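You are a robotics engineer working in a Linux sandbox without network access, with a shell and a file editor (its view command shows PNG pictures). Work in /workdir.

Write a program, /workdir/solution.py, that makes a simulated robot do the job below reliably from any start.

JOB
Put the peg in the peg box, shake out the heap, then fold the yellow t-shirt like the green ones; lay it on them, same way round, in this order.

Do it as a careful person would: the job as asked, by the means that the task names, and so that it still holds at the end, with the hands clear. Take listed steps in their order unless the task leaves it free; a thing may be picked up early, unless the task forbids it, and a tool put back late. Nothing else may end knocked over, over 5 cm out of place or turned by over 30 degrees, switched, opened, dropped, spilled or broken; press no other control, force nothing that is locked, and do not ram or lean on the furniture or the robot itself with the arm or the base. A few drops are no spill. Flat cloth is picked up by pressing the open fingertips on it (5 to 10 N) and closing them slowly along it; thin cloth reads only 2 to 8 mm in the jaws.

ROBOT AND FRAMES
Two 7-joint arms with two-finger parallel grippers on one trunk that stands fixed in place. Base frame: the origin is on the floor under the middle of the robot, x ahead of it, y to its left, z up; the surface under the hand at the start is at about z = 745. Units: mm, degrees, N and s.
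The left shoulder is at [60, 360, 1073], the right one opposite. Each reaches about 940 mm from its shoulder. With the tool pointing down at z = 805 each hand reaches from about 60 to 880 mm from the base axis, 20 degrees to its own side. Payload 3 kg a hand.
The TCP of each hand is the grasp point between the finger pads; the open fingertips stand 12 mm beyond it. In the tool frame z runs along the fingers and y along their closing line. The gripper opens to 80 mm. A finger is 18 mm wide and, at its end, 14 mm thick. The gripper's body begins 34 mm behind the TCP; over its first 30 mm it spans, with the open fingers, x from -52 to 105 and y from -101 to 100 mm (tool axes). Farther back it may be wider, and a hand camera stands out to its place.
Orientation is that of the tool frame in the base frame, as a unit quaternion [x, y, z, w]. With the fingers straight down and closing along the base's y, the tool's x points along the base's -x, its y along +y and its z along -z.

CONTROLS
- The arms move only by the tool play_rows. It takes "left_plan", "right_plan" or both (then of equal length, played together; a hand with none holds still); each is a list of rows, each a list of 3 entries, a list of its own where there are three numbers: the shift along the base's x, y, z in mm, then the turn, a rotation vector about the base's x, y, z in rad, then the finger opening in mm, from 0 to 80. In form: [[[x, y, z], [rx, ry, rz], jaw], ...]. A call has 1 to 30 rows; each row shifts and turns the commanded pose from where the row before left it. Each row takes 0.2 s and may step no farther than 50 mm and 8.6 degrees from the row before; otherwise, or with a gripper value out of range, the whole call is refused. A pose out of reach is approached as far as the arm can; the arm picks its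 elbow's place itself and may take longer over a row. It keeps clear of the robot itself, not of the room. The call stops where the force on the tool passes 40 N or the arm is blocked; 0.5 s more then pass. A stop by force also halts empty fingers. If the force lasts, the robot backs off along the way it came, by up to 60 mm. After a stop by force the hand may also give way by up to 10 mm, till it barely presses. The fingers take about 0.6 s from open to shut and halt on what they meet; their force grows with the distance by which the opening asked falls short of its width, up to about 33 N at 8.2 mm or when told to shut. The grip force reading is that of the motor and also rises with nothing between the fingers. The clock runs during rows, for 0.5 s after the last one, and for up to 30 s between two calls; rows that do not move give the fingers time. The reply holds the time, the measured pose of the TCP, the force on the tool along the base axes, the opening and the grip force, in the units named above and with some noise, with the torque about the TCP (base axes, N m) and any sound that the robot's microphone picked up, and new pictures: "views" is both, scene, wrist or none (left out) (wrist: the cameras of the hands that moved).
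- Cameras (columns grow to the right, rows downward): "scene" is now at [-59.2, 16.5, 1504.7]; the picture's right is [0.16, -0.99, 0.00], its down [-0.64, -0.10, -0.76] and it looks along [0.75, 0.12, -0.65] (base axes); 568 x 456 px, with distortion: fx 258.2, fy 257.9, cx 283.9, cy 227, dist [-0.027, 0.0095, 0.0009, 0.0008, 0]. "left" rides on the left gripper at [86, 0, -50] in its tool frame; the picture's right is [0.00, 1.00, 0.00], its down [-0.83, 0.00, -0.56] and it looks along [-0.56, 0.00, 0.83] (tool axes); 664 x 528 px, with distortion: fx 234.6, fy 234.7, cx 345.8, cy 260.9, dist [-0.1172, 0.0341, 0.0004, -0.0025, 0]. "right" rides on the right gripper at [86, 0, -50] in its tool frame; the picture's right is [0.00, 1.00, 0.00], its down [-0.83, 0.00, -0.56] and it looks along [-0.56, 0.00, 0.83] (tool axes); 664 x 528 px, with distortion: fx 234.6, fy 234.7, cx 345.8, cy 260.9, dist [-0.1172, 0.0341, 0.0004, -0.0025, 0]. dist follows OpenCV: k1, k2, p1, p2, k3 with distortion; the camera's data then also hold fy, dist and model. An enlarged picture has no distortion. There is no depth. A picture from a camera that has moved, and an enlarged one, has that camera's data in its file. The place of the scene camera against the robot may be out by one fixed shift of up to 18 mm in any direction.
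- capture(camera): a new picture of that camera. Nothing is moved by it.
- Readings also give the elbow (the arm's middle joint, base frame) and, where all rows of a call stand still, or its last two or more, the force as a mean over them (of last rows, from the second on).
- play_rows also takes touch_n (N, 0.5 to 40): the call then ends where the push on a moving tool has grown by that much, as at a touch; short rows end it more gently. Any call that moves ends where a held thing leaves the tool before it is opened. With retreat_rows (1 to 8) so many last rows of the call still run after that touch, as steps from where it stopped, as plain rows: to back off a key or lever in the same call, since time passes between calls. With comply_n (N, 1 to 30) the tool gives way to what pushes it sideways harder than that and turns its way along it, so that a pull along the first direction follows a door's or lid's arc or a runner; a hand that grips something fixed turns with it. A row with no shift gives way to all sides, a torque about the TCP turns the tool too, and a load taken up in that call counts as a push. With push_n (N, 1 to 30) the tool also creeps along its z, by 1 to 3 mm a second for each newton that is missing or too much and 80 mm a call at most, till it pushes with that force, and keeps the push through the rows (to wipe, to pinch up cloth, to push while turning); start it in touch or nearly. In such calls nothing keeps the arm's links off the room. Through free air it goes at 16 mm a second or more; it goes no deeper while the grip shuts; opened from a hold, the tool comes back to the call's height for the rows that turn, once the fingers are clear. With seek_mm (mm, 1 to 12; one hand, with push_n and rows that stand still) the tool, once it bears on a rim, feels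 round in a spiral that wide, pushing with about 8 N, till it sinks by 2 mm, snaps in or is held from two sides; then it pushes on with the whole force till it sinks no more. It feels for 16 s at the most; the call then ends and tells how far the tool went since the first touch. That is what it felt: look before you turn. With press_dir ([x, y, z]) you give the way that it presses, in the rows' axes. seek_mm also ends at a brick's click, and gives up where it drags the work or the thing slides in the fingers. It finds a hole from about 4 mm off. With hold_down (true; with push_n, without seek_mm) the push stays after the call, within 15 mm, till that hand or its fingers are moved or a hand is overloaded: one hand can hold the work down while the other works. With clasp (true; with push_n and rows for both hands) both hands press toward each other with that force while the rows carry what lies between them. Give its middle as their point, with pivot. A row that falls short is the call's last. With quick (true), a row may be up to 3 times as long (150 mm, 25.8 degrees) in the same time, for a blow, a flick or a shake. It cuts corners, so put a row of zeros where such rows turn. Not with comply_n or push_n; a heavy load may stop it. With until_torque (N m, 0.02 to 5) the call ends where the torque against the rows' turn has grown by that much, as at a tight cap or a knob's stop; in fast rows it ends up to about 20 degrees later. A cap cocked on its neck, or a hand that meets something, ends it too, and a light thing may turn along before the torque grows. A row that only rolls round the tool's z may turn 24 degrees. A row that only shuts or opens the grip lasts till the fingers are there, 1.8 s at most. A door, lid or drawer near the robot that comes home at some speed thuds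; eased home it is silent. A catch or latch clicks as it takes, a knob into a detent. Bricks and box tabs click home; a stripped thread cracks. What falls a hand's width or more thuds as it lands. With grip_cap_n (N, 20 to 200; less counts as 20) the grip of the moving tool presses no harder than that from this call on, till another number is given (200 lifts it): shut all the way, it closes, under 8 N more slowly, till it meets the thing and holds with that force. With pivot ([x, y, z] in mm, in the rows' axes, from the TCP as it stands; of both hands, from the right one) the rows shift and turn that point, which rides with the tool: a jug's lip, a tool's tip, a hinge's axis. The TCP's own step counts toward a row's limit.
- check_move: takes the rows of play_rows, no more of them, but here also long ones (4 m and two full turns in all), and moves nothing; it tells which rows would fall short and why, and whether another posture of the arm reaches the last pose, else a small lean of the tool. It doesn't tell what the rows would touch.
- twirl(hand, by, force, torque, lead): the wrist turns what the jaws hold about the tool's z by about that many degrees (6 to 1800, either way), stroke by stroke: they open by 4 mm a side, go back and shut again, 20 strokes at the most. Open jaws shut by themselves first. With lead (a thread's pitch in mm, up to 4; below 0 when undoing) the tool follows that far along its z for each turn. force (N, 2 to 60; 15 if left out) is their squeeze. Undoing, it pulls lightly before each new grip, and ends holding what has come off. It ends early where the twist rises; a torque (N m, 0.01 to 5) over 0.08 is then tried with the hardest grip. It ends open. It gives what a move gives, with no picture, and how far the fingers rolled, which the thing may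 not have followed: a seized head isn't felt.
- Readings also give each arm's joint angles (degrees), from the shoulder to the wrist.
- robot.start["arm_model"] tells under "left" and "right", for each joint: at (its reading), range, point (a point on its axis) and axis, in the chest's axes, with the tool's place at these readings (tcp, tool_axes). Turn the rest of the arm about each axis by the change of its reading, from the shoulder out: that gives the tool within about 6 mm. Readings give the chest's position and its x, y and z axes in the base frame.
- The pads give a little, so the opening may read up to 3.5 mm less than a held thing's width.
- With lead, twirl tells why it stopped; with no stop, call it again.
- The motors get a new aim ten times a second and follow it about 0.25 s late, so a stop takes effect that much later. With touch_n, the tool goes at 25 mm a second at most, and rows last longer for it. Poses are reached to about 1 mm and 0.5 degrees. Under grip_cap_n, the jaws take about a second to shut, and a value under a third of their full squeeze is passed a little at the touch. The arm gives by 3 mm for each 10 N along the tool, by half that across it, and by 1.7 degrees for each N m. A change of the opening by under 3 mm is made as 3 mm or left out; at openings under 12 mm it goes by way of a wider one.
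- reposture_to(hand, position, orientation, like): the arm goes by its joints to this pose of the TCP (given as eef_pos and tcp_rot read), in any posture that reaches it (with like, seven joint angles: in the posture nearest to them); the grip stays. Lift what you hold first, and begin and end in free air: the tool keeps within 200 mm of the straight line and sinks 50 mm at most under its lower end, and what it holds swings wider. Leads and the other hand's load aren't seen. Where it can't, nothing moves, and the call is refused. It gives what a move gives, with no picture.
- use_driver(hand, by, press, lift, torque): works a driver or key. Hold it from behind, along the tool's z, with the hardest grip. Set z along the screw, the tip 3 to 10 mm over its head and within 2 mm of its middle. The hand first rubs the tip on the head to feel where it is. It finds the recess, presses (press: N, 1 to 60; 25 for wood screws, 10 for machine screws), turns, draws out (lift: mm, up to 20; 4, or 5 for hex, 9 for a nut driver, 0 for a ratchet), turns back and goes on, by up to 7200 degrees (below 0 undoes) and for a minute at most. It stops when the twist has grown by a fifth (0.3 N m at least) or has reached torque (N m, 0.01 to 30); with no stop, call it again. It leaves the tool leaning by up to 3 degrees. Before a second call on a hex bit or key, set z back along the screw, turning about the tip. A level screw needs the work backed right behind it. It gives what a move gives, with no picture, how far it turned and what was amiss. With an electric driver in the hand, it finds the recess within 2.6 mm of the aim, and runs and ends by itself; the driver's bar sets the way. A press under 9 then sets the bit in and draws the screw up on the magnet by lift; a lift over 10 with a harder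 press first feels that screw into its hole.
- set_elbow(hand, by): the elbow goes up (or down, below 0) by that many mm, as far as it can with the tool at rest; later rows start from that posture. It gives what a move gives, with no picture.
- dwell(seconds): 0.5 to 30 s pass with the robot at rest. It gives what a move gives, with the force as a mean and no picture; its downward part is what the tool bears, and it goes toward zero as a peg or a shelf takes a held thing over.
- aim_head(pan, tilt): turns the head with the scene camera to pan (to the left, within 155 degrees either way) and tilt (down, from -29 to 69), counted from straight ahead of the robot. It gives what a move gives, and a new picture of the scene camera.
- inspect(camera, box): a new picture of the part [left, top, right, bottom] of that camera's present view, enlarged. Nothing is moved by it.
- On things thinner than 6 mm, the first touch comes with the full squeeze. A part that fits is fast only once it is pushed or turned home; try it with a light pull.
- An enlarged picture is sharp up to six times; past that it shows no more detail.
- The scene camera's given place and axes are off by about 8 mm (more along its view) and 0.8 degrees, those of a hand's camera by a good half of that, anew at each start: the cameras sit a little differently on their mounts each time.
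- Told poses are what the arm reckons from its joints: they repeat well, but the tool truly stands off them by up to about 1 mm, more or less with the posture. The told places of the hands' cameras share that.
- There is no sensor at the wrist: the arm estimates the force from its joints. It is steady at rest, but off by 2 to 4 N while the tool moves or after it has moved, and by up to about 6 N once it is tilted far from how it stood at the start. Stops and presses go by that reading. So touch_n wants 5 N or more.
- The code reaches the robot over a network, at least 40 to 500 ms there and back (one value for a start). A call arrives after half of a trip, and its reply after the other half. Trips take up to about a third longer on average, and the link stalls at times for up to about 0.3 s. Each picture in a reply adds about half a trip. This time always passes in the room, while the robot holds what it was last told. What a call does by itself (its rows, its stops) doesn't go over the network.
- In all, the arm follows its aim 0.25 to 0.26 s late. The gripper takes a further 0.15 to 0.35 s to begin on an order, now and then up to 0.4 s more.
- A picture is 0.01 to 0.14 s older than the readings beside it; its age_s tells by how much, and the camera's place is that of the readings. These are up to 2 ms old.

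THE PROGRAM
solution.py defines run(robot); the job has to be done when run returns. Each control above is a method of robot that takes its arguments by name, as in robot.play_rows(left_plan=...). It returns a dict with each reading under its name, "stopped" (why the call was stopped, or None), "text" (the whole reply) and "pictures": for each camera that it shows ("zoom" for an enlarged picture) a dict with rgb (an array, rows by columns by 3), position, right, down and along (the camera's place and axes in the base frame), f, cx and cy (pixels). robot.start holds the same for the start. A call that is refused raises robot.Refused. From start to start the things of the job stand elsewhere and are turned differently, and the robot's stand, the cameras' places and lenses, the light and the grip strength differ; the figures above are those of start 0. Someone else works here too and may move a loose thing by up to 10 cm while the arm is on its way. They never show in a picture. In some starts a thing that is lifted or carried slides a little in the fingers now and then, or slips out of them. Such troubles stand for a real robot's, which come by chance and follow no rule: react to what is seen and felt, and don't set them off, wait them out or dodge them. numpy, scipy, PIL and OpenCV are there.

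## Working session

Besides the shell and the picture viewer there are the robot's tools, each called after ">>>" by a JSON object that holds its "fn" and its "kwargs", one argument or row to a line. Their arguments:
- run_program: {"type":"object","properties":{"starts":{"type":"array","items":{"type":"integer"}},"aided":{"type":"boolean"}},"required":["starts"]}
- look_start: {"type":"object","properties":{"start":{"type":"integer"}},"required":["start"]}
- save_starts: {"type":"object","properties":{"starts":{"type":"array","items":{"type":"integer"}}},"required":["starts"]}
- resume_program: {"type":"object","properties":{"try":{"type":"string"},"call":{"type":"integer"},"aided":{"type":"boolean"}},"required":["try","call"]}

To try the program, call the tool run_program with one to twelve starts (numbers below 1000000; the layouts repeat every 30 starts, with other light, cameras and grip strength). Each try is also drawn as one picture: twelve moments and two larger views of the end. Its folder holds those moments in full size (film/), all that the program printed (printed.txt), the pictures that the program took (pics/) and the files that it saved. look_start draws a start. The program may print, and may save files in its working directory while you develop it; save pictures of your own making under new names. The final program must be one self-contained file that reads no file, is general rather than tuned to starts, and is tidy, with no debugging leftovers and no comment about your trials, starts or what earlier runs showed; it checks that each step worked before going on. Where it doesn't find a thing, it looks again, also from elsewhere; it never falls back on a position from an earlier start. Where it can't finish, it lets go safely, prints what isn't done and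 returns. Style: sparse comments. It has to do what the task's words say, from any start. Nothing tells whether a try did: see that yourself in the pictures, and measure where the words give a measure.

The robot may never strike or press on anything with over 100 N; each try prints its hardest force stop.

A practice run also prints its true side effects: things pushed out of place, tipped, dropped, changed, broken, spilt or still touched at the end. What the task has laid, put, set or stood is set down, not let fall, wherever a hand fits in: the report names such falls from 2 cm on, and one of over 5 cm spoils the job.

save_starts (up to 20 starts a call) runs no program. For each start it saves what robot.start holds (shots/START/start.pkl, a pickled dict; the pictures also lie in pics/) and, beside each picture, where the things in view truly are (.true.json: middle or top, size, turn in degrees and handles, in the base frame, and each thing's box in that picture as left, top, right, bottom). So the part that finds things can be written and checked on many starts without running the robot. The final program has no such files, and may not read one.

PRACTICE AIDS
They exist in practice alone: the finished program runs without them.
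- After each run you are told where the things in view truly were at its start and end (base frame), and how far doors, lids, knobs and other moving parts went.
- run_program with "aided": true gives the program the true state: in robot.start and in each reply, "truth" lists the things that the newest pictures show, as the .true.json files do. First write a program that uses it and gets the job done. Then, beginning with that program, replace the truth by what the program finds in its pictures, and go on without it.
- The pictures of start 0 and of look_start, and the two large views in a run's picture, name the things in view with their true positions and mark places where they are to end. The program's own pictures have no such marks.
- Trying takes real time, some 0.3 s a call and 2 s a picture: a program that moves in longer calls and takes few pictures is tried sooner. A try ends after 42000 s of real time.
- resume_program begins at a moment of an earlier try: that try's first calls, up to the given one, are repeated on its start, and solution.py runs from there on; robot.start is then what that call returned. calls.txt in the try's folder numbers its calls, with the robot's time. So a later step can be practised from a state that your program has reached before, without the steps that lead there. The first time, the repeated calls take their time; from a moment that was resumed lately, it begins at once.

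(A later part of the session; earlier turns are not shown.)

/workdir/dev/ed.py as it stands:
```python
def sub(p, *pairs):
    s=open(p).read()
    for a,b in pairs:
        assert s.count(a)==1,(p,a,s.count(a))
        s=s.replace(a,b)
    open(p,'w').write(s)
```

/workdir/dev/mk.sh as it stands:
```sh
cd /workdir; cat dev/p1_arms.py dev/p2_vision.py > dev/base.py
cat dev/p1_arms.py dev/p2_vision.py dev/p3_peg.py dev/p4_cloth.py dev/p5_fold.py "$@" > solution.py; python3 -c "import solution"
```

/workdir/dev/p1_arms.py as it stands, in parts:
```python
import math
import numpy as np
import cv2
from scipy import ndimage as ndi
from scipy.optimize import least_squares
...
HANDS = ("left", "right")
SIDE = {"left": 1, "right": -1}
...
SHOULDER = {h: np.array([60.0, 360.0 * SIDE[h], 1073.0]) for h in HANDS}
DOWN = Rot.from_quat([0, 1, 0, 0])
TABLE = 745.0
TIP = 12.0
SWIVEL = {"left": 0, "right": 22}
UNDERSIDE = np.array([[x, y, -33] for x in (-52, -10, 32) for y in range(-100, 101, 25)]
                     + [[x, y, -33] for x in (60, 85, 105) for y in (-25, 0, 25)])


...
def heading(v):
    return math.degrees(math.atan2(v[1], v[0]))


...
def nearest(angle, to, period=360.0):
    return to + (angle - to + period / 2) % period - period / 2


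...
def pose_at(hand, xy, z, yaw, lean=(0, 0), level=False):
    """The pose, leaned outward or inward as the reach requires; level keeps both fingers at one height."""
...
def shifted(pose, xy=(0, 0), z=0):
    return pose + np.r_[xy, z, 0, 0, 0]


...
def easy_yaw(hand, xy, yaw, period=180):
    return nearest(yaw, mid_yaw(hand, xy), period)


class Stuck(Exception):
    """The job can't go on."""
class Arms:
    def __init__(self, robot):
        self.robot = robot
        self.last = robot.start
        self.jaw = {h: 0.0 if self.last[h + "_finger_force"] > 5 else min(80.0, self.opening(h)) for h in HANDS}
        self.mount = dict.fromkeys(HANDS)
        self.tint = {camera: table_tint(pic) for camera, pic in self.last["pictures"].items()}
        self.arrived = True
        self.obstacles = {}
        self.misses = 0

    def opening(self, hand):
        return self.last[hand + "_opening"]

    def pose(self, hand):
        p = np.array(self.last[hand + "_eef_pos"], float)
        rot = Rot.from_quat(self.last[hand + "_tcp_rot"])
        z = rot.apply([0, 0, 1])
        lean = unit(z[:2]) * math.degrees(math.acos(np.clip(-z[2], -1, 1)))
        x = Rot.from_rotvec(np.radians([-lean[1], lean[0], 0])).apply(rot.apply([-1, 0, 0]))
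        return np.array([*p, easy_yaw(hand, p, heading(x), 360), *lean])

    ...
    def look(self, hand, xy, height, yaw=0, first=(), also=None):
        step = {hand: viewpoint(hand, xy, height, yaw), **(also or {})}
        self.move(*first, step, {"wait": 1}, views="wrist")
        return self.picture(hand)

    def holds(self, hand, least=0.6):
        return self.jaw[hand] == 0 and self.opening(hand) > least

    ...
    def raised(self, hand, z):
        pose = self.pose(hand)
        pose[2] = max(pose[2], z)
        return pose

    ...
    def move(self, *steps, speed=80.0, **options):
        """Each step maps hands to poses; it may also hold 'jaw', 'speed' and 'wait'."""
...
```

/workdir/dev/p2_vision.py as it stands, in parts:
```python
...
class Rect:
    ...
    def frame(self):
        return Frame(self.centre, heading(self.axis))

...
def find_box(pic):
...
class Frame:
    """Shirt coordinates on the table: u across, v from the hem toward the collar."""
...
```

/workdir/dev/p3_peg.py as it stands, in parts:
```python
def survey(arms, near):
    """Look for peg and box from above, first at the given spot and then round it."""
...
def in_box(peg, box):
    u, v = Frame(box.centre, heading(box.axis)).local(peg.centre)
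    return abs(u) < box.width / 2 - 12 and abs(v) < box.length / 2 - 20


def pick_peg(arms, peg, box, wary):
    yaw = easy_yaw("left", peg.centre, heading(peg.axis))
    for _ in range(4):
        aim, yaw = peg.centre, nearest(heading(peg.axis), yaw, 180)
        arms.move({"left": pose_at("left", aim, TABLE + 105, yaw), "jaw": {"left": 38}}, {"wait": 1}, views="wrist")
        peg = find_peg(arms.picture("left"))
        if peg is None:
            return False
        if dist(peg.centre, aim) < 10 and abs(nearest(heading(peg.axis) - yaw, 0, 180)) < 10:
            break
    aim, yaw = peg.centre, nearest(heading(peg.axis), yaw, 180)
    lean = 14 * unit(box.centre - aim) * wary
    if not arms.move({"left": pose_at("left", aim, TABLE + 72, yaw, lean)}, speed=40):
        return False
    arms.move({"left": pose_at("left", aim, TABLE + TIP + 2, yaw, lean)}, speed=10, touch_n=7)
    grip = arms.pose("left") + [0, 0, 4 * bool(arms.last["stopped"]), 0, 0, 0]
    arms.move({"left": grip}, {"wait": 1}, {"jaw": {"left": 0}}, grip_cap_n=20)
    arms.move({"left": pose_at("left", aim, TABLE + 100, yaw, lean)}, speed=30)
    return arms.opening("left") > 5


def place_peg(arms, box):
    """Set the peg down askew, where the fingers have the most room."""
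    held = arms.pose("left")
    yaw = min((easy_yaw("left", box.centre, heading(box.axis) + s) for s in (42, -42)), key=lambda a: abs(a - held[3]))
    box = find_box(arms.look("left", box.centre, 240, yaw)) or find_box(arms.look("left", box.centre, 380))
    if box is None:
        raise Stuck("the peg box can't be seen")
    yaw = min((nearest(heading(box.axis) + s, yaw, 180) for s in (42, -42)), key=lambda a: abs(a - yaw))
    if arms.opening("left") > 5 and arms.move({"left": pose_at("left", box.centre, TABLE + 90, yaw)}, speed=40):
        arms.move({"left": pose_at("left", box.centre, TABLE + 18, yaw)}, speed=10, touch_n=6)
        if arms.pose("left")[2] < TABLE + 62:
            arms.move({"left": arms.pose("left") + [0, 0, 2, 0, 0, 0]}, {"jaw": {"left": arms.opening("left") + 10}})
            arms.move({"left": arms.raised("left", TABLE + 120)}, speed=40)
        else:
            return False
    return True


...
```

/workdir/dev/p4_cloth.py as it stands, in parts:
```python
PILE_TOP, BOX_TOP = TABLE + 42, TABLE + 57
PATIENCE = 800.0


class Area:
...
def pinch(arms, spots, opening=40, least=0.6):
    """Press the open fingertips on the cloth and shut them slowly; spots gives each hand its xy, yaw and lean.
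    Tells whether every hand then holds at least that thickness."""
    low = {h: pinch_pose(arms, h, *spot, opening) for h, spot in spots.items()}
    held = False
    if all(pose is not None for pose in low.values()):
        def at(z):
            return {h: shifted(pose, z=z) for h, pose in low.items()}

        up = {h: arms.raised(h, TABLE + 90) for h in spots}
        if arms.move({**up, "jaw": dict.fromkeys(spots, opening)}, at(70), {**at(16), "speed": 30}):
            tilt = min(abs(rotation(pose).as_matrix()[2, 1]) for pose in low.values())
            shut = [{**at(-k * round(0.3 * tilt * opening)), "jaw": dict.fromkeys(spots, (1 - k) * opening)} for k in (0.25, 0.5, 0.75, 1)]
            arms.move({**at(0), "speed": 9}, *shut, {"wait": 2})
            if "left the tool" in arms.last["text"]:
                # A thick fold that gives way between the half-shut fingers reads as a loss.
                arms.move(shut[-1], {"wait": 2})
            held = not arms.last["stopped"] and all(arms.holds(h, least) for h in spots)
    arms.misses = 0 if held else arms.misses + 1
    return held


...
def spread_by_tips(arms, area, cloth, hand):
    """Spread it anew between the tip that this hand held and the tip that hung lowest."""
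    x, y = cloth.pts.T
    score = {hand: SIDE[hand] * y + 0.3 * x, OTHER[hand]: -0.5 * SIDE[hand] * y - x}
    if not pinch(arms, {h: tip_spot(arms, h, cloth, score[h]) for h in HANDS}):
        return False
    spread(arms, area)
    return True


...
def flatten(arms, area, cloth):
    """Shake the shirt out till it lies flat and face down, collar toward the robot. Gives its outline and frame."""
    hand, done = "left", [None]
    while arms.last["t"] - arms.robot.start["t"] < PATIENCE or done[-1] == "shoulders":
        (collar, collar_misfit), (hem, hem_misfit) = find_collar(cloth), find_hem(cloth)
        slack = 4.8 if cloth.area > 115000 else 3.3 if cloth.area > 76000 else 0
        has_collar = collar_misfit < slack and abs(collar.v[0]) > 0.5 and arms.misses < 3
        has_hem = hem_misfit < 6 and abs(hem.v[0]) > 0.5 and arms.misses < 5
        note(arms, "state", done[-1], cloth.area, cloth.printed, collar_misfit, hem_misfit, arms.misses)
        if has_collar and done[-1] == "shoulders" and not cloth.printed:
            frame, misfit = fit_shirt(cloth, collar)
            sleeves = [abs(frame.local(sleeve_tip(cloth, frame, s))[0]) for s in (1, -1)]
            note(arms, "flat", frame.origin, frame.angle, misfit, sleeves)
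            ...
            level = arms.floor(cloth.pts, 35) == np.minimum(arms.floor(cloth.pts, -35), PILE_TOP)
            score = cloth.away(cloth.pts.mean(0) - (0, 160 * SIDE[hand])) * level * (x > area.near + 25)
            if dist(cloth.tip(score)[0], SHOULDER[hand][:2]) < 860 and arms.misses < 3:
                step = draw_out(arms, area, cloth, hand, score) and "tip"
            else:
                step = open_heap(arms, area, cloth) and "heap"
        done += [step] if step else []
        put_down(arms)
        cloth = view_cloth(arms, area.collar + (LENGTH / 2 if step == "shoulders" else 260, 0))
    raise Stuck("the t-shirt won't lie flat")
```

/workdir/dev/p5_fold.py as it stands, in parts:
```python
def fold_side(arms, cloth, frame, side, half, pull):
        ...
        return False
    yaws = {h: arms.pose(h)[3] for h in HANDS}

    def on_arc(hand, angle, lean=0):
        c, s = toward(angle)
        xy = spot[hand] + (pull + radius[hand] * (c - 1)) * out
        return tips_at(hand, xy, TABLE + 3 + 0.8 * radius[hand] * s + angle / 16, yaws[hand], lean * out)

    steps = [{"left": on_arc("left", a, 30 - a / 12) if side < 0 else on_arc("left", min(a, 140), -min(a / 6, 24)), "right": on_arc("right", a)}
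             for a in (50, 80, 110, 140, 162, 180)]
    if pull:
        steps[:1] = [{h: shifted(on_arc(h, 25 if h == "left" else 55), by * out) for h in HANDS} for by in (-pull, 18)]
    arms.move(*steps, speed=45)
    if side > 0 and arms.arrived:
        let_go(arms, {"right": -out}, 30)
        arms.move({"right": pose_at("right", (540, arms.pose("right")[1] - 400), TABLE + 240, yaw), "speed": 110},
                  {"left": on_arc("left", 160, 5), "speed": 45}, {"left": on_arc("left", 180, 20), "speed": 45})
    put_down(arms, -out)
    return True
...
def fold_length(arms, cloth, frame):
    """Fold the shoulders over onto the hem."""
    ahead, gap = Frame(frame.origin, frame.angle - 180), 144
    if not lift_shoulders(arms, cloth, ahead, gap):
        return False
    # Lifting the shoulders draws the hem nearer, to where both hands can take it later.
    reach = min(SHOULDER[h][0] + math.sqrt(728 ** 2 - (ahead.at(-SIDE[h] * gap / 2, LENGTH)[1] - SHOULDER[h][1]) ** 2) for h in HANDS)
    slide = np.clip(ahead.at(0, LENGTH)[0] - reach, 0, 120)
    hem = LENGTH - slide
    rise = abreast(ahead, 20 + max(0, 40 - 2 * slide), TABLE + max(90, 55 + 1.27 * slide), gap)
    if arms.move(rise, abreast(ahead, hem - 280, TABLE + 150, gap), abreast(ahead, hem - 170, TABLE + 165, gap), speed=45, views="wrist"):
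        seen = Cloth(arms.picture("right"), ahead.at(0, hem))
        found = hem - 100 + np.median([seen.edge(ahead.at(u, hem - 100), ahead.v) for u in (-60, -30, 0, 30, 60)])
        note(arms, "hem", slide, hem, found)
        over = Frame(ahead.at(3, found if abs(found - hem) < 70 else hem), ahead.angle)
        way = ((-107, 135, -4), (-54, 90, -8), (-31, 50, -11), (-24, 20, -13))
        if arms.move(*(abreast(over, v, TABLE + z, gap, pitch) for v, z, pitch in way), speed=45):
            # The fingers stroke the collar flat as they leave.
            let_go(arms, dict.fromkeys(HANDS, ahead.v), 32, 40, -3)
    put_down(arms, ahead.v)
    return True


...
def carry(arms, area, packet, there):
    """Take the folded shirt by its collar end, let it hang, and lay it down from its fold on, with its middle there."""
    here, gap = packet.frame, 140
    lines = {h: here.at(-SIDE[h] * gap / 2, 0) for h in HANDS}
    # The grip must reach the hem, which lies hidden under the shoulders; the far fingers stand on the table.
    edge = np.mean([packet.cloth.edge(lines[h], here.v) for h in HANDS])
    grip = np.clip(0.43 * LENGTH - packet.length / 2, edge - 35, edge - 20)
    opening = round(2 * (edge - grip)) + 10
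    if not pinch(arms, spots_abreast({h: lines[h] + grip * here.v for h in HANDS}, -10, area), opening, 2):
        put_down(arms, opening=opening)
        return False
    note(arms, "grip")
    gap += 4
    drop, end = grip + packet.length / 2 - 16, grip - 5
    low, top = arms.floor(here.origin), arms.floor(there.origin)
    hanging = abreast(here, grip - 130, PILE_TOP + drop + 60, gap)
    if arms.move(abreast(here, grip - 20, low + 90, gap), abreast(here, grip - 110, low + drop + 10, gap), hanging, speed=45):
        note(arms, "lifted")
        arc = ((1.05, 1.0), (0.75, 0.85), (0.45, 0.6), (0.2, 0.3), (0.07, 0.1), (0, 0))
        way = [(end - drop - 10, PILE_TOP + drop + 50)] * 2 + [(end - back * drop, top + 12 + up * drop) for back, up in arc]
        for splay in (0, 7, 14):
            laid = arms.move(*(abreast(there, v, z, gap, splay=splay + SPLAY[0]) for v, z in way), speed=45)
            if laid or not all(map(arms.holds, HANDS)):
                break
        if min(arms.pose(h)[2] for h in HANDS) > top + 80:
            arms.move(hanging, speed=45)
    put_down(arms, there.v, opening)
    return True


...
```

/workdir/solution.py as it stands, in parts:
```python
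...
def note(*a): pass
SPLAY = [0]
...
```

```bash
cd /workdir; PYTHONPATH=dev python3 - <<'E'
from ed import sub
sub("dev/p4_cloth.py",
('''    while arms.last["t"] - arms.robot.start["t"] < PATIENCE or done[-1] == "shoulders":
''','''    while True:
'''),
('''        x, y = cloth.pts.T
        if cloth.printed and''','''        if arms.last["t"] - arms.robot.start["t"] > PATIENCE:
            raise Stuck("the t-shirt won't lie flat")
        x, y = cloth.pts.T
        if cloth.printed and'''),
('''else 260, 0))
    raise Stuck("the t-shirt won't lie flat")
''','''else 260, 0))
'''),
('PATIENCE = 800.0\n','PATIENCE = 800.0  # seconds\n'))
sub("dev/p5_fold.py",
('for splay in (0, 7, 14)','for splay in (4, 9, 14)'),('splay=splay + SPLAY[0]','splay=splay'))
sub("dev/p1_arms.py",
('''import math
import numpy as np
import cv2
''','''"""Put the peg in its box, shake out the yellow t-shirt, fold it and lay it on the green ones."""
import math

import cv2
import numpy as np
'''),
('''{h: 0.0 if self.last[h + "_finger_force"] > 5 else min(80.0, self.opening(h)) for h in HANDS}''','''{h: min(80.0, self.opening(h)) for h in HANDS}'''))
s=open("dev/p3_peg.py").read()
s=s[:s.index("def place_peg")]+'''def set_peg(arms, xy, yaw):
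    """Lower the peg, if it is still held, till it touches; let go unless it has met the box's rim."""
    if arms.holds("left", 5) and arms.move({"left": pose_at("left", xy, TABLE + 90, yaw)}, speed=40):
        arms.move({"left": pose_at("left", xy, TABLE + 18, yaw)}, speed=10, touch_n=6)
        if arms.pose("left")[2] < TABLE + 62:
            arms.move({"left": shifted(arms.pose("left"), z=2)}, {"jaw": {"left": arms.opening("left") + 10}})
        arms.move({"left": arms.raised("left", TABLE + 120)}, speed=40)


def place_peg(arms, box):
    """Set the peg down askew, where the fingers have the most room."""
    held = arms.pose("left")
    yaw = min((easy_yaw("left", box.centre, heading(box.axis) + s) for s in (42, -42)), key=lambda a: abs(a - held[3]))
    box = find_box(arms.look("left", box.centre, 240, yaw)) or find_box(arms.look("left", box.centre, 380))
    if box:
        set_peg(arms, box.centre, min((nearest(heading(box.axis) + s, yaw, 180) for s in (42, -42)), key=lambda a: abs(a - yaw)))


def stow_peg(arms, near):
    for attempt in range(6):
        peg, box = survey(arms, near)
        if in_box(peg, box):
            arms.move({"left": shifted(arms.pose("left"), z=10), "jaw": {"left": 80}}, grip_cap_n=200, views="wrist")
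            return box
        near = (peg.centre + box.centre) / 2
        if pick_peg(arms, peg, box, wary=attempt % 2):
            picked = arms.pose("left")
            for _ in range(3):
                if arms.holds("left", 5):
                    place_peg(arms, box)
            set_peg(arms, picked[:2], picked[3])
    raise Stuck("the peg won't go into its box")

'''
s=s.replace('''grip = arms.pose("left") + [0, 0, 4 * bool(arms.last["stopped"]), 0, 0, 0]''','''grip = shifted(arms.pose("left"), z=4 if arms.last["stopped"] else 0)''').replace('return arms.opening("left") > 5','return arms.holds("left", 5)').replace('Frame(box.centre, heading(box.axis)).local','box.frame().local')
open("dev/p3_peg.py","w").write(s)
open("dev/final.sh","w").write('''cd /workdir; cat dev/p1_arms.py dev/p2_vision.py dev/p3_peg.py dev/p4_cloth.py dev/p5_fold.py | grep -v '^ *note(arms' | python3 -c "
import sys,re
sys.stdout.write(re.sub(r'\\n{4,}','\\n\\n\\n',sys.stdin.read()))" > solution.py; python3 -c "import solution"; wc -l solution.py; md5sum solution.py
''')
E
sh dev/final.sh; python3 -m pyflakes solution.py 2>&1 | head; awk 'length>135{print FILENAME": "FNR": "length}' solution.py; grep -n "note\|TUNE\|SPLAY\|truth" solution.py; cat dev/mock.sh; grep -n -B3 -A3 "^PILE_TOP\|^LENGTH\|^def survey\|^def fold_side" solution.py | cut -c1-100
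```

```text
1068 solution.py
31ba262050e950e3442eed131026739b  solution.py
python3.13: No module named pyflakes
solution.py: 656: 139
solution.py: 887: 144
solution.py: 925: 138
cd /workdir; sh dev/mk.sh dev/dbg.py dev/e6.py dev/fake.py; cd out; for k in "$@"; do rm -f log.txt; python3 ../dev/mock.py $k 2>&1 | tail -7; grep -A1 REACH log.txt | cut -c1-110 | grep -v "^--" | head -6; cp log.txt log$k.txt; done; cd ..; sh dev/mk.sh dev/dbg.py dev/e6.py; date
210-                break
211-
212-
213:LENGTH, HALF = 423.0, 158.0
214-
215-
216-def project(pic, pts):
--
520-    return fit.x if fit.cost < 12 and np.linalg.norm(fit.x) < 20 else None
521-
522-
523:def survey(arms, near):
524-    """Look for peg and box from above, first at the given spot and then round it."""
525-    for shift in ((0, 0), (-90, 60), (40, -120), (0, 160), (-160, -160)):
526-        pic = arms.look("left", np.add(near, shift), 330, first=[{"left": arms.raised("left", TA
--
590-    raise Stuck("the peg won't go into its box")
591-
592-
593:PILE_TOP, BOX_TOP = TABLE + 42, TABLE + 57
594-PATIENCE = 800.0  # seconds
595-
596-
--
860-        cloth = view_cloth(arms, area.collar + (LENGTH / 2 if step == "shoulders" else 260, 0))
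861-
862-
863:def fold_side(arms, cloth, frame, side, half, pull):
864-    """Fold one side in along a line that far from the middle, after pulling the shirt toward th
865-    The left hand takes the sleeve, the right one the end of the hem."""
866-    out, yaw, inset = side * frame.u, frame.angle - 180, 4 * min(arms.misses, 3)
```

```bash
cd /workdir; PYTHONPATH=dev python3 - <<'E'
from ed import sub
sub("dev/p4_cloth.py",
('''PILE_TOP, BOX_TOP = TABLE + 42, TABLE + 57
PATIENCE = 800.0  # seconds
''',''),
('''            shut = [{**at(-k * round(0.3 * tilt * opening)), "jaw": dict.fromkeys(spots, (1 - k) * opening)} for k in (0.25, 0.5, 0.75, 1)]
''','''            sink = round(0.3 * tilt * opening)
            shut = [{**at(-k * sink), "jaw": dict.fromkeys(spots, (1 - k) * opening)} for k in (0.25, 0.5, 0.75, 1)]
'''))
sub("dev/p2_vision.py",('LENGTH, HALF = 423.0, 158.0\n',''))
sub("dev/p1_arms.py",('''TABLE = 745.0
TIP = 12.0
''','''TABLE = 745.0
PILE_TOP, BOX_TOP = TABLE + 42, TABLE + 57
LENGTH, HALF = 423.0, 158.0  # the flat t-shirt's length and half its width
PATIENCE = 800.0  # seconds
TIP = 12.0
'''))
sub("dev/p5_fold.py",
('''    steps = [{"left": on_arc("left", a, 30 - a / 12) if side < 0 else on_arc("left", min(a, 140), -min(a / 6, 24)), "right": on_arc("right", a)}
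             for a in (50, 80, 110, 140, 162, 180)]
''','''    steps = [{"left": on_arc("left", a, 30 - a / 12) if side < 0 else on_arc("left", min(a, 140), -min(a / 6, 24)),
              "right": on_arc("right", a)} for a in (50, 80, 110, 140, 162, 180)]
'''),
('''    reach = min(SHOULDER[h][0] + math.sqrt(728 ** 2 - (ahead.at(-SIDE[h] * gap / 2, LENGTH)[1] - SHOULDER[h][1]) ** 2) for h in HANDS)
''','''    aside = {h: ahead.at(-SIDE[h] * gap / 2, LENGTH)[1] - SHOULDER[h][1] for h in HANDS}
    reach = min(SHOULDER[h][0] + math.sqrt(728 ** 2 - aside[h] ** 2) for h in HANDS)
'''))
E
sh dev/mock.sh 0; sh dev/final.sh; cp solution.py dev/final_a.py; sed -n 1,28p solution.py
```

```text
Not done: fold the t-shirt, lay it on the green ones (the t-shirt won't lie flat).
END 0 813.0
   REACH right [435. 497. 900.] 727
   REACH right [435. 497. 876.] 731
   REACH right [435. 497. 852.] 736
   REACH right [435. 497. 852.] 736
#96 +13 t=173.8 [do_job/flatten/open_heap]  quick=True rows=13 | r [435. 497.] 852.4 o=3.0 F=[0. 0. 0.] q=[21,
   REACH right [435. 497. 927.] 723
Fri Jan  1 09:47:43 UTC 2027
1066 solution.py
d9943d549d8e5471f7eb01db7d94c635  solution.py
"""Put the peg in its box, shake out the yellow t-shirt, fold it and lay it on the green ones."""
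import math

import cv2
import numpy as np
from scipy import ndimage as ndi
from scipy.optimize import least_squares
from scipy.spatial.transform import Rotation as Rot

HANDS = ("left", "right")
SIDE = {"left": 1, "right": -1}
OTHER = {"left": "right", "right": "left"}
SHOULDER = {h: np.array([60.0, 360.0 * SIDE[h], 1073.0]) for h in HANDS}
DOWN = Rot.from_quat([0, 1, 0, 0])
TABLE = 745.0
PILE_TOP, BOX_TOP = TABLE + 42, TABLE + 57
LENGTH, HALF = 423.0, 158.0  # the flat t-shirt's length and half its width
PATIENCE = 800.0  # seconds
TIP = 12.0
SWIVEL = {"left": 0, "right": 22}
UNDERSIDE = np.array([[x, y, -33] for x in (-52, -10, 32) for y in range(-100, 101, 25)]
                     + [[x, y, -33] for x in (60, 85, 105) for y in (-25, 0, 25)])


def unit(v):
    v = np.asarray(v, float)
    return v / max(np.linalg.norm(v), 1e-9)
```

```bash
cd /workdir; md5sum solution.py dev/final_a.py; ls runs | tail -2
```

```text
d9943d549d8e5471f7eb01db7d94c635  solution.py
d9943d549d8e5471f7eb01db7d94c635  dev/final_a.py
029_start5
029_start7
```

>>> {"fn": "run_program", "kwargs": {
  "starts": [270,271,272,273,274,275,277,279,290,294,297,298]
}}

```text
start 270: the program ran to its end; ended at 226 s after 67 calls; force stops 0; side effects: none; picture: runs/030_start270/film.png
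truly, at the start (base frame, mm): peg middle [657.0, 488.0, 763.0], turned 9.0 degrees; peg pot top [685.0, 367.0, 759.0], turned -90.0 degrees; yellow t-shirt middle [844.0, -253.0, 777.0], its own corners (two of the hem, then the upper outer ends) [[767.0, -232.0, 746.0], [839.0, -248.0, 746.0], [859.0, -363.0, 746.0], [817.0, -163.0, 746.0]], the middle of its top edge [916.0, -302.0, 750.0], 20% lying open; folded green t-shirt middle [444.0, 469.0, 776.0], turned -80.0 degrees; folded green t-shirt middle [455.0, 481.0, 755.0], turned -82.0 degrees; peg box middle [685.0, 367.0, 777.0], turned -90.0 degrees; small board middle [685.0, 415.0, 750.0], turned -90.0 degrees
truly, at the end (base frame, mm): peg middle [688.0, 365.0, 767.0], turned -48.0 degrees; peg pot top [685.0, 367.0, 759.0], turned -90.0 degrees; yellow t-shirt middle [430.0, 474.0, 800.0], its own corners (two of the hem, then the upper outer ends) [[504.0, 491.0, 801.0], [531.0, 446.0, 799.0], [461.0, 432.0, 796.0], [405.0, 496.0, 798.0]], the middle of its top edge [537.0, 471.0, 788.0], 27% lying open; folded green t-shirt middle [444.0, 469.0, 776.0], turned -80.0 degrees; folded green t-shirt middle [455.0, 481.0, 755.0], turned -82.0 degrees; peg box middle [685.0, 367.0, 777.0], turned -90.0 degrees; small board middle [685.0, 415.0, 750.0], turned -90.0 degrees

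start 271: the program ran to its end; ended at 243 s after 66 calls; force stops 0; side effects: none; picture: runs/030_start271/film.png
truly, at the start (base frame, mm): peg middle [644.0, 435.0, 763.0], turned 93.0 degrees; peg pot top [685.0, 317.0, 759.0], turned -90.0 degrees; yellow t-shirt middle [773.0, -251.0, 777.0], its own corners (two of the hem, then the upper outer ends) [[698.0, -277.0, 746.0], [766.0, -250.0, 746.0], [847.0, -333.0, 746.0], [700.0, -192.0, 746.0]], the middle of its top edge [860.0, -251.0, 750.0], 20% lying open; folded green t-shirt middle [448.0, 397.0, 776.0], turned -97.0 degrees; peg box middle [685.0, 317.0, 777.0], turned -90.0 degrees; folded green t-shirt middle [458.0, 393.0, 755.0], turned -100.0 degrees; small board middle [685.0, 365.0, 750.0], turned -90.0 degrees
truly, at the end (base frame, mm): peg middle [682.0, 319.0, 767.0], turned 133.0 degrees; peg pot top [685.0, 317.0, 759.0], turned -90.0 degrees; yellow t-shirt middle [440.0, 396.0, 799.0], its own corners (two of the hem, then the upper outer ends) [[534.0, 403.0, 795.0], [537.0, 356.0, 796.0], [429.0, 321.0, 796.0], [439.0, 402.0, 807.0]], the middle of its top edge [545.0, 378.0, 788.0], 26% lying open; folded green t-shirt middle [448.0, 397.0, 776.0], turned -97.0 degrees; folded green t-shirt middle [458.0, 393.0, 755.0], turned -100.0 degrees; peg box middle [685.0, 317.0, 777.0], turned -90.0 degrees; small board middle [685.0, 365.0, 750.0], turned -90.0 degrees

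start 272: the program ran to its end; ended at 237 s after 68 calls; force stops 0; side effects: none; picture: runs/030_start272/film.png
truly, at the start (base frame, mm): peg middle [652.0, 407.0, 763.0], turned 66.0 degrees; peg pot top [635.0, 267.0, 759.0], turned -90.0 degrees; yellow t-shirt middle [779.0, -361.0, 777.0], its own corners (two of the hem, then the upper outer ends) [[701.0, -372.0, 746.0], [772.0, -358.0, 746.0], [837.0, -456.0, 746.0], [718.0, -289.0, 746.0]], the middle of its top edge [865.0, -377.0, 750.0], 21% lying open; peg box middle [635.0, 267.0, 777.0], turned -90.0 degrees; small board middle [635.0, 315.0, 750.0], turned -90.0 degrees; folded green t-shirt middle [370.0, 368.0, 776.0], turned -87.0 degrees; folded green t-shirt middle [381.0, 374.0, 755.0], turned -90.0 degrees; red-checked towel middle [770.0, 536.0, 771.0], its own corners [[755.0, 516.0, 746.0], [872.0, 499.0, 752.0], [746.0, 493.0, 794.0], [638.0, 504.0, 754.0]], 16% lying open
truly, at the end (base frame, mm): peg middle [641.0, 270.0, 767.0], turned 48.0 degrees; peg pot top [635.0, 267.0, 759.0], turned -90.0 degrees; yellow t-shirt middle [370.0, 381.0, 801.0], its own corners (two of the hem, then the upper outer ends) [[458.0, 405.0, 809.0], [449.0, 341.0, 807.0], [373.0, 384.0, 796.0], [354.0, 391.0, 801.0]], the middle of its top edge [477.0, 397.0, 796.0], 27% lying open; folded green t-shirt middle [370.0, 368.0, 776.0], turned -87.0 degrees; folded green t-shirt middle [381.0, 374.0, 755.0], turned -90.0 degrees; peg box middle [635.0, 267.0, 777.0], turned -90.0 degrees; small board middle [635.0, 315.0, 750.0], turned -90.0 degrees

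start 273: the program ran to its end; ended at 230 s after 67 calls; force stops 0; side effects: none; picture: runs/030_start273/film.png
truly, at the start (base frame, mm): peg middle [659.0, 342.0, 763.0], turned -34.0 degrees; peg pot top [685.0, 217.0, 759.0], turned -90.0 degrees; yellow t-shirt middle [810.0, -370.0, 777.0], its own corners (two of the hem, then the upper outer ends) [[732.0, -384.0, 746.0], [803.0, -367.0, 746.0], [871.0, -463.0, 746.0], [747.0, -300.0, 746.0]], the middle of its top edge [896.0, -383.0, 750.0], 21% lying open; peg box middle [685.0, 217.0, 777.0], turned -90.0 degrees; small board middle [685.0, 265.0, 750.0], turned -90.0 degrees; folded green t-shirt middle [436.0, 304.0, 776.0], turned -97.0 degrees; folded green t-shirt middle [446.0, 301.0, 755.0], turned -99.0 degrees; red-checked towel middle [820.0, 486.0, 771.0], its own corners [[805.0, 466.0, 746.0], [922.0, 449.0, 752.0], [796.0, 443.0, 794.0], [688.0, 454.0, 754.0]], 16% lying open
truly, at the end (base frame, mm): peg middle [688.0, 214.0, 767.0], turned -51.0 degrees; peg pot top [685.0, 217.0, 759.0], turned -90.0 degrees; yellow t-shirt middle [417.0, 304.0, 799.0], its own corners (two of the hem, then the upper outer ends) [[513.0, 325.0, 801.0], [505.0, 264.0, 798.0], [434.0, 239.0, 797.0], [416.0, 253.0, 807.0]], the middle of its top edge [524.0, 293.0, 791.0], 26% lying open; folded green t-shirt middle [436.0, 304.0, 776.0], turned -97.0 degrees; folded green t-shirt middle [446.0, 301.0, 755.0], turned -99.0 degrees; peg box middle [685.0, 217.0, 777.0], turned -90.0 degrees; small board middle [685.0, 265.0, 750.0], turned -90.0 degrees

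start 274: the program ran to its end; ended at 246 s after 68 calls; force stops 0; side effects: none; picture: runs/030_start274/film.png
truly, at the start (base frame, mm): peg middle [615.0, 491.0, 763.0], turned -174.0 degrees; peg pot top [684.0, 405.0, 759.0], turned -18.0 degrees; yellow t-shirt middle [798.0, -276.0, 777.0], its own corners (two of the hem, then the upper outer ends) [[719.0, -278.0, 746.0], [792.0, -272.0, 746.0], [845.0, -376.0, 746.0], [746.0, -197.0, 746.0]], the middle of its top edge [881.0, -301.0, 750.0], 20% lying open; peg box middle [684.0, 405.0, 777.0], turned -18.0 degrees; small board middle [635.0, 415.0, 750.0], turned -90.0 degrees; folded green t-shirt middle [389.0, 461.0, 776.0], turned -88.0 degrees; folded green t-shirt middle [399.0, 465.0, 755.0], turned -91.0 degrees
truly, at the end (base frame, mm): peg middle [685.0, 402.0, 767.0], turned -156.0 degrees; peg pot top [684.0, 405.0, 759.0], turned -18.0 degrees; yellow t-shirt middle [381.0, 466.0, 799.0], its own corners (two of the hem, then the upper outer ends) [[465.0, 489.0, 802.0], [476.0, 447.0, 797.0], [410.0, 414.0, 795.0], [354.0, 547.0, 796.0]], the middle of its top edge [483.0, 479.0, 788.0], 26% lying open; folded green t-shirt middle [389.0, 461.0, 776.0], turned -88.0 degrees; folded green t-shirt middle [399.0, 465.0, 755.0], turned -91.0 degrees; small board middle [635.0, 415.0, 750.0], turned -90.0 degrees; peg box middle [684.0, 405.0, 777.0], turned -18.0 degrees

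start 275: the program ran to its end; ended at 281 s after 79 calls; force stops 0; side effects: none; picture: runs/030_start275/film.png
truly, at the start (base frame, mm): peg middle [684.0, 222.0, 763.0], turned 166.0 degrees; peg pot top [685.0, 117.0, 759.0], turned -90.0 degrees; yellow t-shirt middle [802.0, -498.0, 777.0], its own corners (two of the hem, then the upper outer ends) [[726.0, -520.0, 746.0], [795.0, -496.0, 746.0], [872.0, -584.0, 746.0], [732.0, -435.0, 746.0]], the middle of its top edge [889.0, -502.0, 750.0], 21% lying open; folded green t-shirt middle [442.0, 209.0, 776.0], turned -86.0 degrees; folded green t-shirt middle [454.0, 216.0, 755.0], turned -88.0 degrees; peg box middle [685.0, 117.0, 777.0], turned -90.0 degrees; small board middle [685.0, 165.0, 750.0], turned -90.0 degrees
truly, at the end (base frame, mm): peg middle [684.0, 114.0, 767.0], turned 132.0 degrees; peg pot top [685.0, 117.0, 759.0], turned -90.0 degrees; yellow t-shirt middle [430.0, 215.0, 800.0], its own corners (two of the hem, then the upper outer ends) [[520.0, 255.0, 800.0], [511.0, 179.0, 798.0], [461.0, 163.0, 801.0], [434.0, 192.0, 802.0]], the middle of its top edge [534.0, 243.0, 788.0], 26% lying open; folded green t-shirt middle [442.0, 209.0, 776.0], turned -85.0 degrees; folded green t-shirt middle [454.0, 216.0, 755.0], turned -88.0 degrees; peg box middle [685.0, 117.0, 777.0], turned -90.0 degrees; small board middle [685.0, 165.0, 750.0], turned -90.0 degrees

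start 277: the program ran to its end; ended at 291 s after 69 calls; force stops 0; side effects: none; picture: runs/030_start277/film.png
truly, at the start (base frame, mm): peg middle [600.0, 425.0, 763.0], turned 110.0 degrees; peg pot top [680.0, 298.0, 759.0], turned 171.0 degrees; yellow t-shirt middle [771.0, -351.0, 777.0], its own corners (two of the hem, then the upper outer ends) [[693.0, -365.0, 746.0], [764.0, -349.0, 746.0], [831.0, -444.0, 746.0], [708.0, -281.0, 746.0]], the middle of its top edge [857.0, -364.0, 750.0], 21% lying open; peg box middle [680.0, 298.0, 777.0], turned 171.0 degrees; small board middle [635.0, 315.0, 750.0], turned -90.0 degrees; folded green t-shirt middle [370.0, 338.0, 776.0], turned -90.0 degrees; folded green t-shirt middle [380.0, 340.0, 755.0], turned -93.0 degrees
truly, at the end (base frame, mm): peg middle [676.0, 304.0, 767.0], turned 131.0 degrees; peg pot top [680.0, 298.0, 759.0], turned 171.0 degrees; yellow t-shirt middle [354.0, 338.0, 799.0], its own corners (two of the hem, then the upper outer ends) [[444.0, 365.0, 797.0], [446.0, 303.0, 796.0], [388.0, 317.0, 792.0], [373.0, 285.0, 799.0]], the middle of its top edge [462.0, 359.0, 789.0], 27% lying open; folded green t-shirt middle [370.0, 338.0, 776.0], turned -90.0 degrees; folded green t-shirt middle [380.0, 340.0, 755.0], turned -93.0 degrees; small board middle [635.0, 315.0, 750.0], turned -90.0 degrees; peg box middle [680.0, 298.0, 777.0], turned 171.0 degrees

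start 279: the program ran to its end; ended at 363 s after 94 calls; force stops 0; side effects: none; picture: runs/030_start279/film.png
truly, at the start (base frame, mm): peg middle [650.0, 216.0, 763.0], turned 91.0 degrees; peg pot top [635.0, 67.0, 759.0], turned -90.0 degrees; yellow t-shirt middle [673.0, -548.0, 777.0], its own corners (two of the hem, then the upper outer ends) [[595.0, -563.0, 746.0], [666.0, -546.0, 746.0], [735.0, -640.0, 746.0], [608.0, -479.0, 746.0]], the middle of its top edge [759.0, -560.0, 750.0], 21% lying open; folded green t-shirt middle [407.0, 143.0, 776.0], turned -92.0 degrees; folded green t-shirt middle [417.0, 144.0, 755.0], turned -95.0 degrees; peg box middle [635.0, 67.0, 777.0], turned -90.0 degrees; small board middle [635.0, 115.0, 750.0], turned -90.0 degrees
truly, at the end (base frame, mm): peg middle [631.0, 68.0, 767.0], turned 133.0 degrees; peg pot top [635.0, 67.0, 759.0], turned -90.0 degrees; yellow t-shirt middle [395.0, 139.0, 799.0], its own corners (two of the hem, then the upper outer ends) [[485.0, 171.0, 796.0], [478.0, 109.0, 800.0], [415.0, 62.0, 796.0], [411.0, 97.0, 812.0]], the middle of its top edge [506.0, 146.0, 798.0], 27% lying open; folded green t-shirt middle [407.0, 144.0, 776.0], turned -92.0 degrees; folded green t-shirt middle [417.0, 144.0, 755.0], turned -95.0 degrees; peg box middle [635.0, 67.0, 777.0], turned -90.0 degrees; small board middle [635.0, 115.0, 750.0], turned -90.0 degrees

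start 290: the program ran to its end; ended at 802 s after 208 calls; force stops 0; side effects: none; picture: runs/030_start290/film.png
truly, at the start (base frame, mm): peg middle [641.0, 203.0, 763.0], turned 26.0 degrees; peg pot top [644.0, 68.0, 759.0], turned -93.0 degrees; yellow t-shirt middle [771.0, -561.0, 777.0], its own corners (two of the hem, then the upper outer ends) [[692.0, -558.0, 746.0], [765.0, -557.0, 746.0], [811.0, -664.0, 746.0], [724.0, -479.0, 746.0]], the middle of its top edge [852.0, -591.0, 750.0], 21% lying open; folded green t-shirt middle [405.0, 186.0, 776.0], turned -85.0 degrees; folded green t-shirt middle [417.0, 193.0, 755.0], turned -88.0 degrees; peg box middle [644.0, 68.0, 777.0], turned -93.0 degrees; small board middle [647.0, 116.0, 750.0], turned -93.0 degrees
truly, at the end (base frame, mm): peg middle [647.0, 68.0, 767.0], turned -50.0 degrees; peg pot top [646.0, 69.0, 759.0], turned -93.0 degrees; yellow t-shirt middle [662.0, -280.0, 752.0], its own corners (two of the hem, then the upper outer ends) [[721.0, -556.0, 749.0], [518.0, -346.0, 752.0], [703.0, -58.0, 754.0], [497.0, -353.0, 748.0]], the middle of its top edge [635.0, -130.0, 747.0], 51% lying open; folded green t-shirt middle [403.0, 192.0, 776.0], turned -82.0 degrees; folded green t-shirt middle [417.0, 193.0, 755.0], turned -88.0 degrees; red-checked towel middle [770.0, 336.0, 771.0], its own corners [[755.0, 316.0, 746.0], [873.0, 299.0, 752.0], [746.0, 293.0, 794.0], [638.0, 304.0, 754.0]], 16% lying open; small board middle [647.0, 116.0, 750.0], turned -93.0 degrees; peg box middle [646.0, 69.0, 777.0], turned -93.0 degrees
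Not done: shake out the heap, fold the t-shirt, lay it on the green ones (the t-shirt won't lie flat).

start 294: the program ran to its end; ended at 242 s after 68 calls; force stops 0; side effects: none; picture: runs/030_start294/film.png
truly, at the start (base frame, mm): peg middle [585.0, 290.0, 763.0], turned 103.0 degrees; peg pot top [635.0, 167.0, 759.0], turned -90.0 degrees; yellow t-shirt middle [774.0, -469.0, 777.0], its own corners (two of the hem, then the upper outer ends) [[695.0, -461.0, 746.0], [768.0, -464.0, 746.0], [807.0, -574.0, 746.0], [732.0, -384.0, 746.0]], the middle of its top edge [853.0, -505.0, 750.0], 21% lying open; peg box middle [635.0, 167.0, 777.0], turned -90.0 degrees; folded green t-shirt middle [377.0, 277.0, 776.0], turned -89.0 degrees; small board middle [635.0, 215.0, 750.0], turned -90.0 degrees; folded green t-shirt middle [387.0, 281.0, 755.0], turned -92.0 degrees
truly, at the end (base frame, mm): peg middle [634.0, 172.0, 767.0], turned 133.0 degrees; peg pot top [636.0, 167.0, 759.0], turned -90.0 degrees; yellow t-shirt middle [362.0, 276.0, 799.0], its own corners (two of the hem, then the upper outer ends) [[453.0, 312.0, 799.0], [448.0, 256.0, 797.0], [388.0, 215.0, 798.0], [367.0, 241.0, 810.0]], the middle of its top edge [469.0, 280.0, 788.0], 27% lying open; folded green t-shirt middle [377.0, 277.0, 776.0], turned -89.0 degrees; folded green t-shirt middle [387.0, 281.0, 755.0], turned -92.0 degrees; peg box middle [636.0, 167.0, 777.0], turned -90.0 degrees; small board middle [636.0, 215.0, 750.0], turned -90.0 degrees

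start 297: the program ran to its end; ended at 218 s after 67 calls; force stops 0; side effects: none; picture: runs/030_start297/film.png
truly, at the start (base frame, mm): peg middle [696.0, 324.0, 763.0], turned -65.0 degrees; peg pot top [751.0, 169.0, 759.0], turned -87.0 degrees; yellow t-shirt middle [830.0, -441.0, 777.0], its own corners (two of the hem, then the upper outer ends) [[752.0, -457.0, 746.0], [823.0, -439.0, 746.0], [893.0, -532.0, 746.0], [764.0, -373.0, 746.0]], the middle of its top edge [916.0, -451.0, 750.0], 21% lying open; peg box middle [751.0, 169.0, 777.0], turned -87.0 degrees; small board middle [749.0, 217.0, 750.0], turned -87.0 degrees; folded green t-shirt middle [509.0, 277.0, 776.0], turned -85.0 degrees; folded green t-shirt middle [521.0, 284.0, 755.0], turned -88.0 degrees
truly, at the end (base frame, mm): peg middle [754.0, 163.0, 767.0], turned -40.0 degrees; peg pot top [751.0, 169.0, 759.0], turned -87.0 degrees; yellow t-shirt middle [506.0, 273.0, 799.0], its own corners (two of the hem, then the upper outer ends) [[583.0, 327.0, 796.0], [594.0, 252.0, 805.0], [508.0, 190.0, 795.0], [515.0, 240.0, 810.0]], the middle of its top edge [603.0, 279.0, 788.0], 26% lying open; folded green t-shirt middle [509.0, 277.0, 776.0], turned -85.0 degrees; folded green t-shirt middle [521.0, 284.0, 755.0], turned -88.0 degrees; peg box middle [751.0, 169.0, 777.0], turned -87.0 degrees; small board middle [749.0, 216.0, 750.0], turned -87.0 degrees

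start 298: the program ran to its end; ended at 261 s after 68 calls; force stops 0; side effects: none; picture: runs/030_start298/film.png
truly, at the start (base frame, mm): peg middle [593.0, 355.0, 759.0], turned 93.0 degrees; peg pot top [635.0, 167.0, 759.0], turned -90.0 degrees; yellow t-shirt middle [807.0, -450.0, 777.0], its own corners (two of the hem, then the upper outer ends) [[729.0, -436.0, 746.0], [801.0, -445.0, 746.0], [832.0, -557.0, 746.0], [771.0, -362.0, 746.0]], the middle of its top edge [883.0, -491.0, 750.0], 20% lying open; peg box middle [635.0, 167.0, 777.0], turned -90.0 degrees; small board middle [635.0, 215.0, 750.0], turned -90.0 degrees; folded green t-shirt middle [398.0, 294.0, 776.0], turned -103.0 degrees; folded green t-shirt middle [408.0, 293.0, 755.0], turned -106.0 degrees; red-checked towel middle [770.0, 436.0, 771.0], its own corners [[755.0, 416.0, 746.0], [873.0, 399.0, 752.0], [746.0, 393.0, 794.0], [638.0, 404.0, 754.0]], 16% lying open
truly, at the end (base frame, mm): peg middle [635.0, 169.0, 767.0], turned 128.0 degrees; peg pot top [636.0, 167.0, 759.0], turned -90.0 degrees; yellow t-shirt middle [393.0, 296.0, 799.0], its own corners (two of the hem, then the upper outer ends) [[485.0, 306.0, 797.0], [475.0, 245.0, 796.0], [394.0, 227.0, 796.0], [389.0, 270.0, 815.0]], the middle of its top edge [498.0, 274.0, 794.0], 26% lying open; folded green t-shirt middle [398.0, 294.0, 776.0], turned -103.0 degrees; folded green t-shirt middle [408.0, 293.0, 755.0], turned -106.0 degrees; peg box middle [636.0, 167.0, 777.0], turned -90.0 degrees; small board middle [635.0, 215.0, 750.0], turned -90.0 degrees
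```

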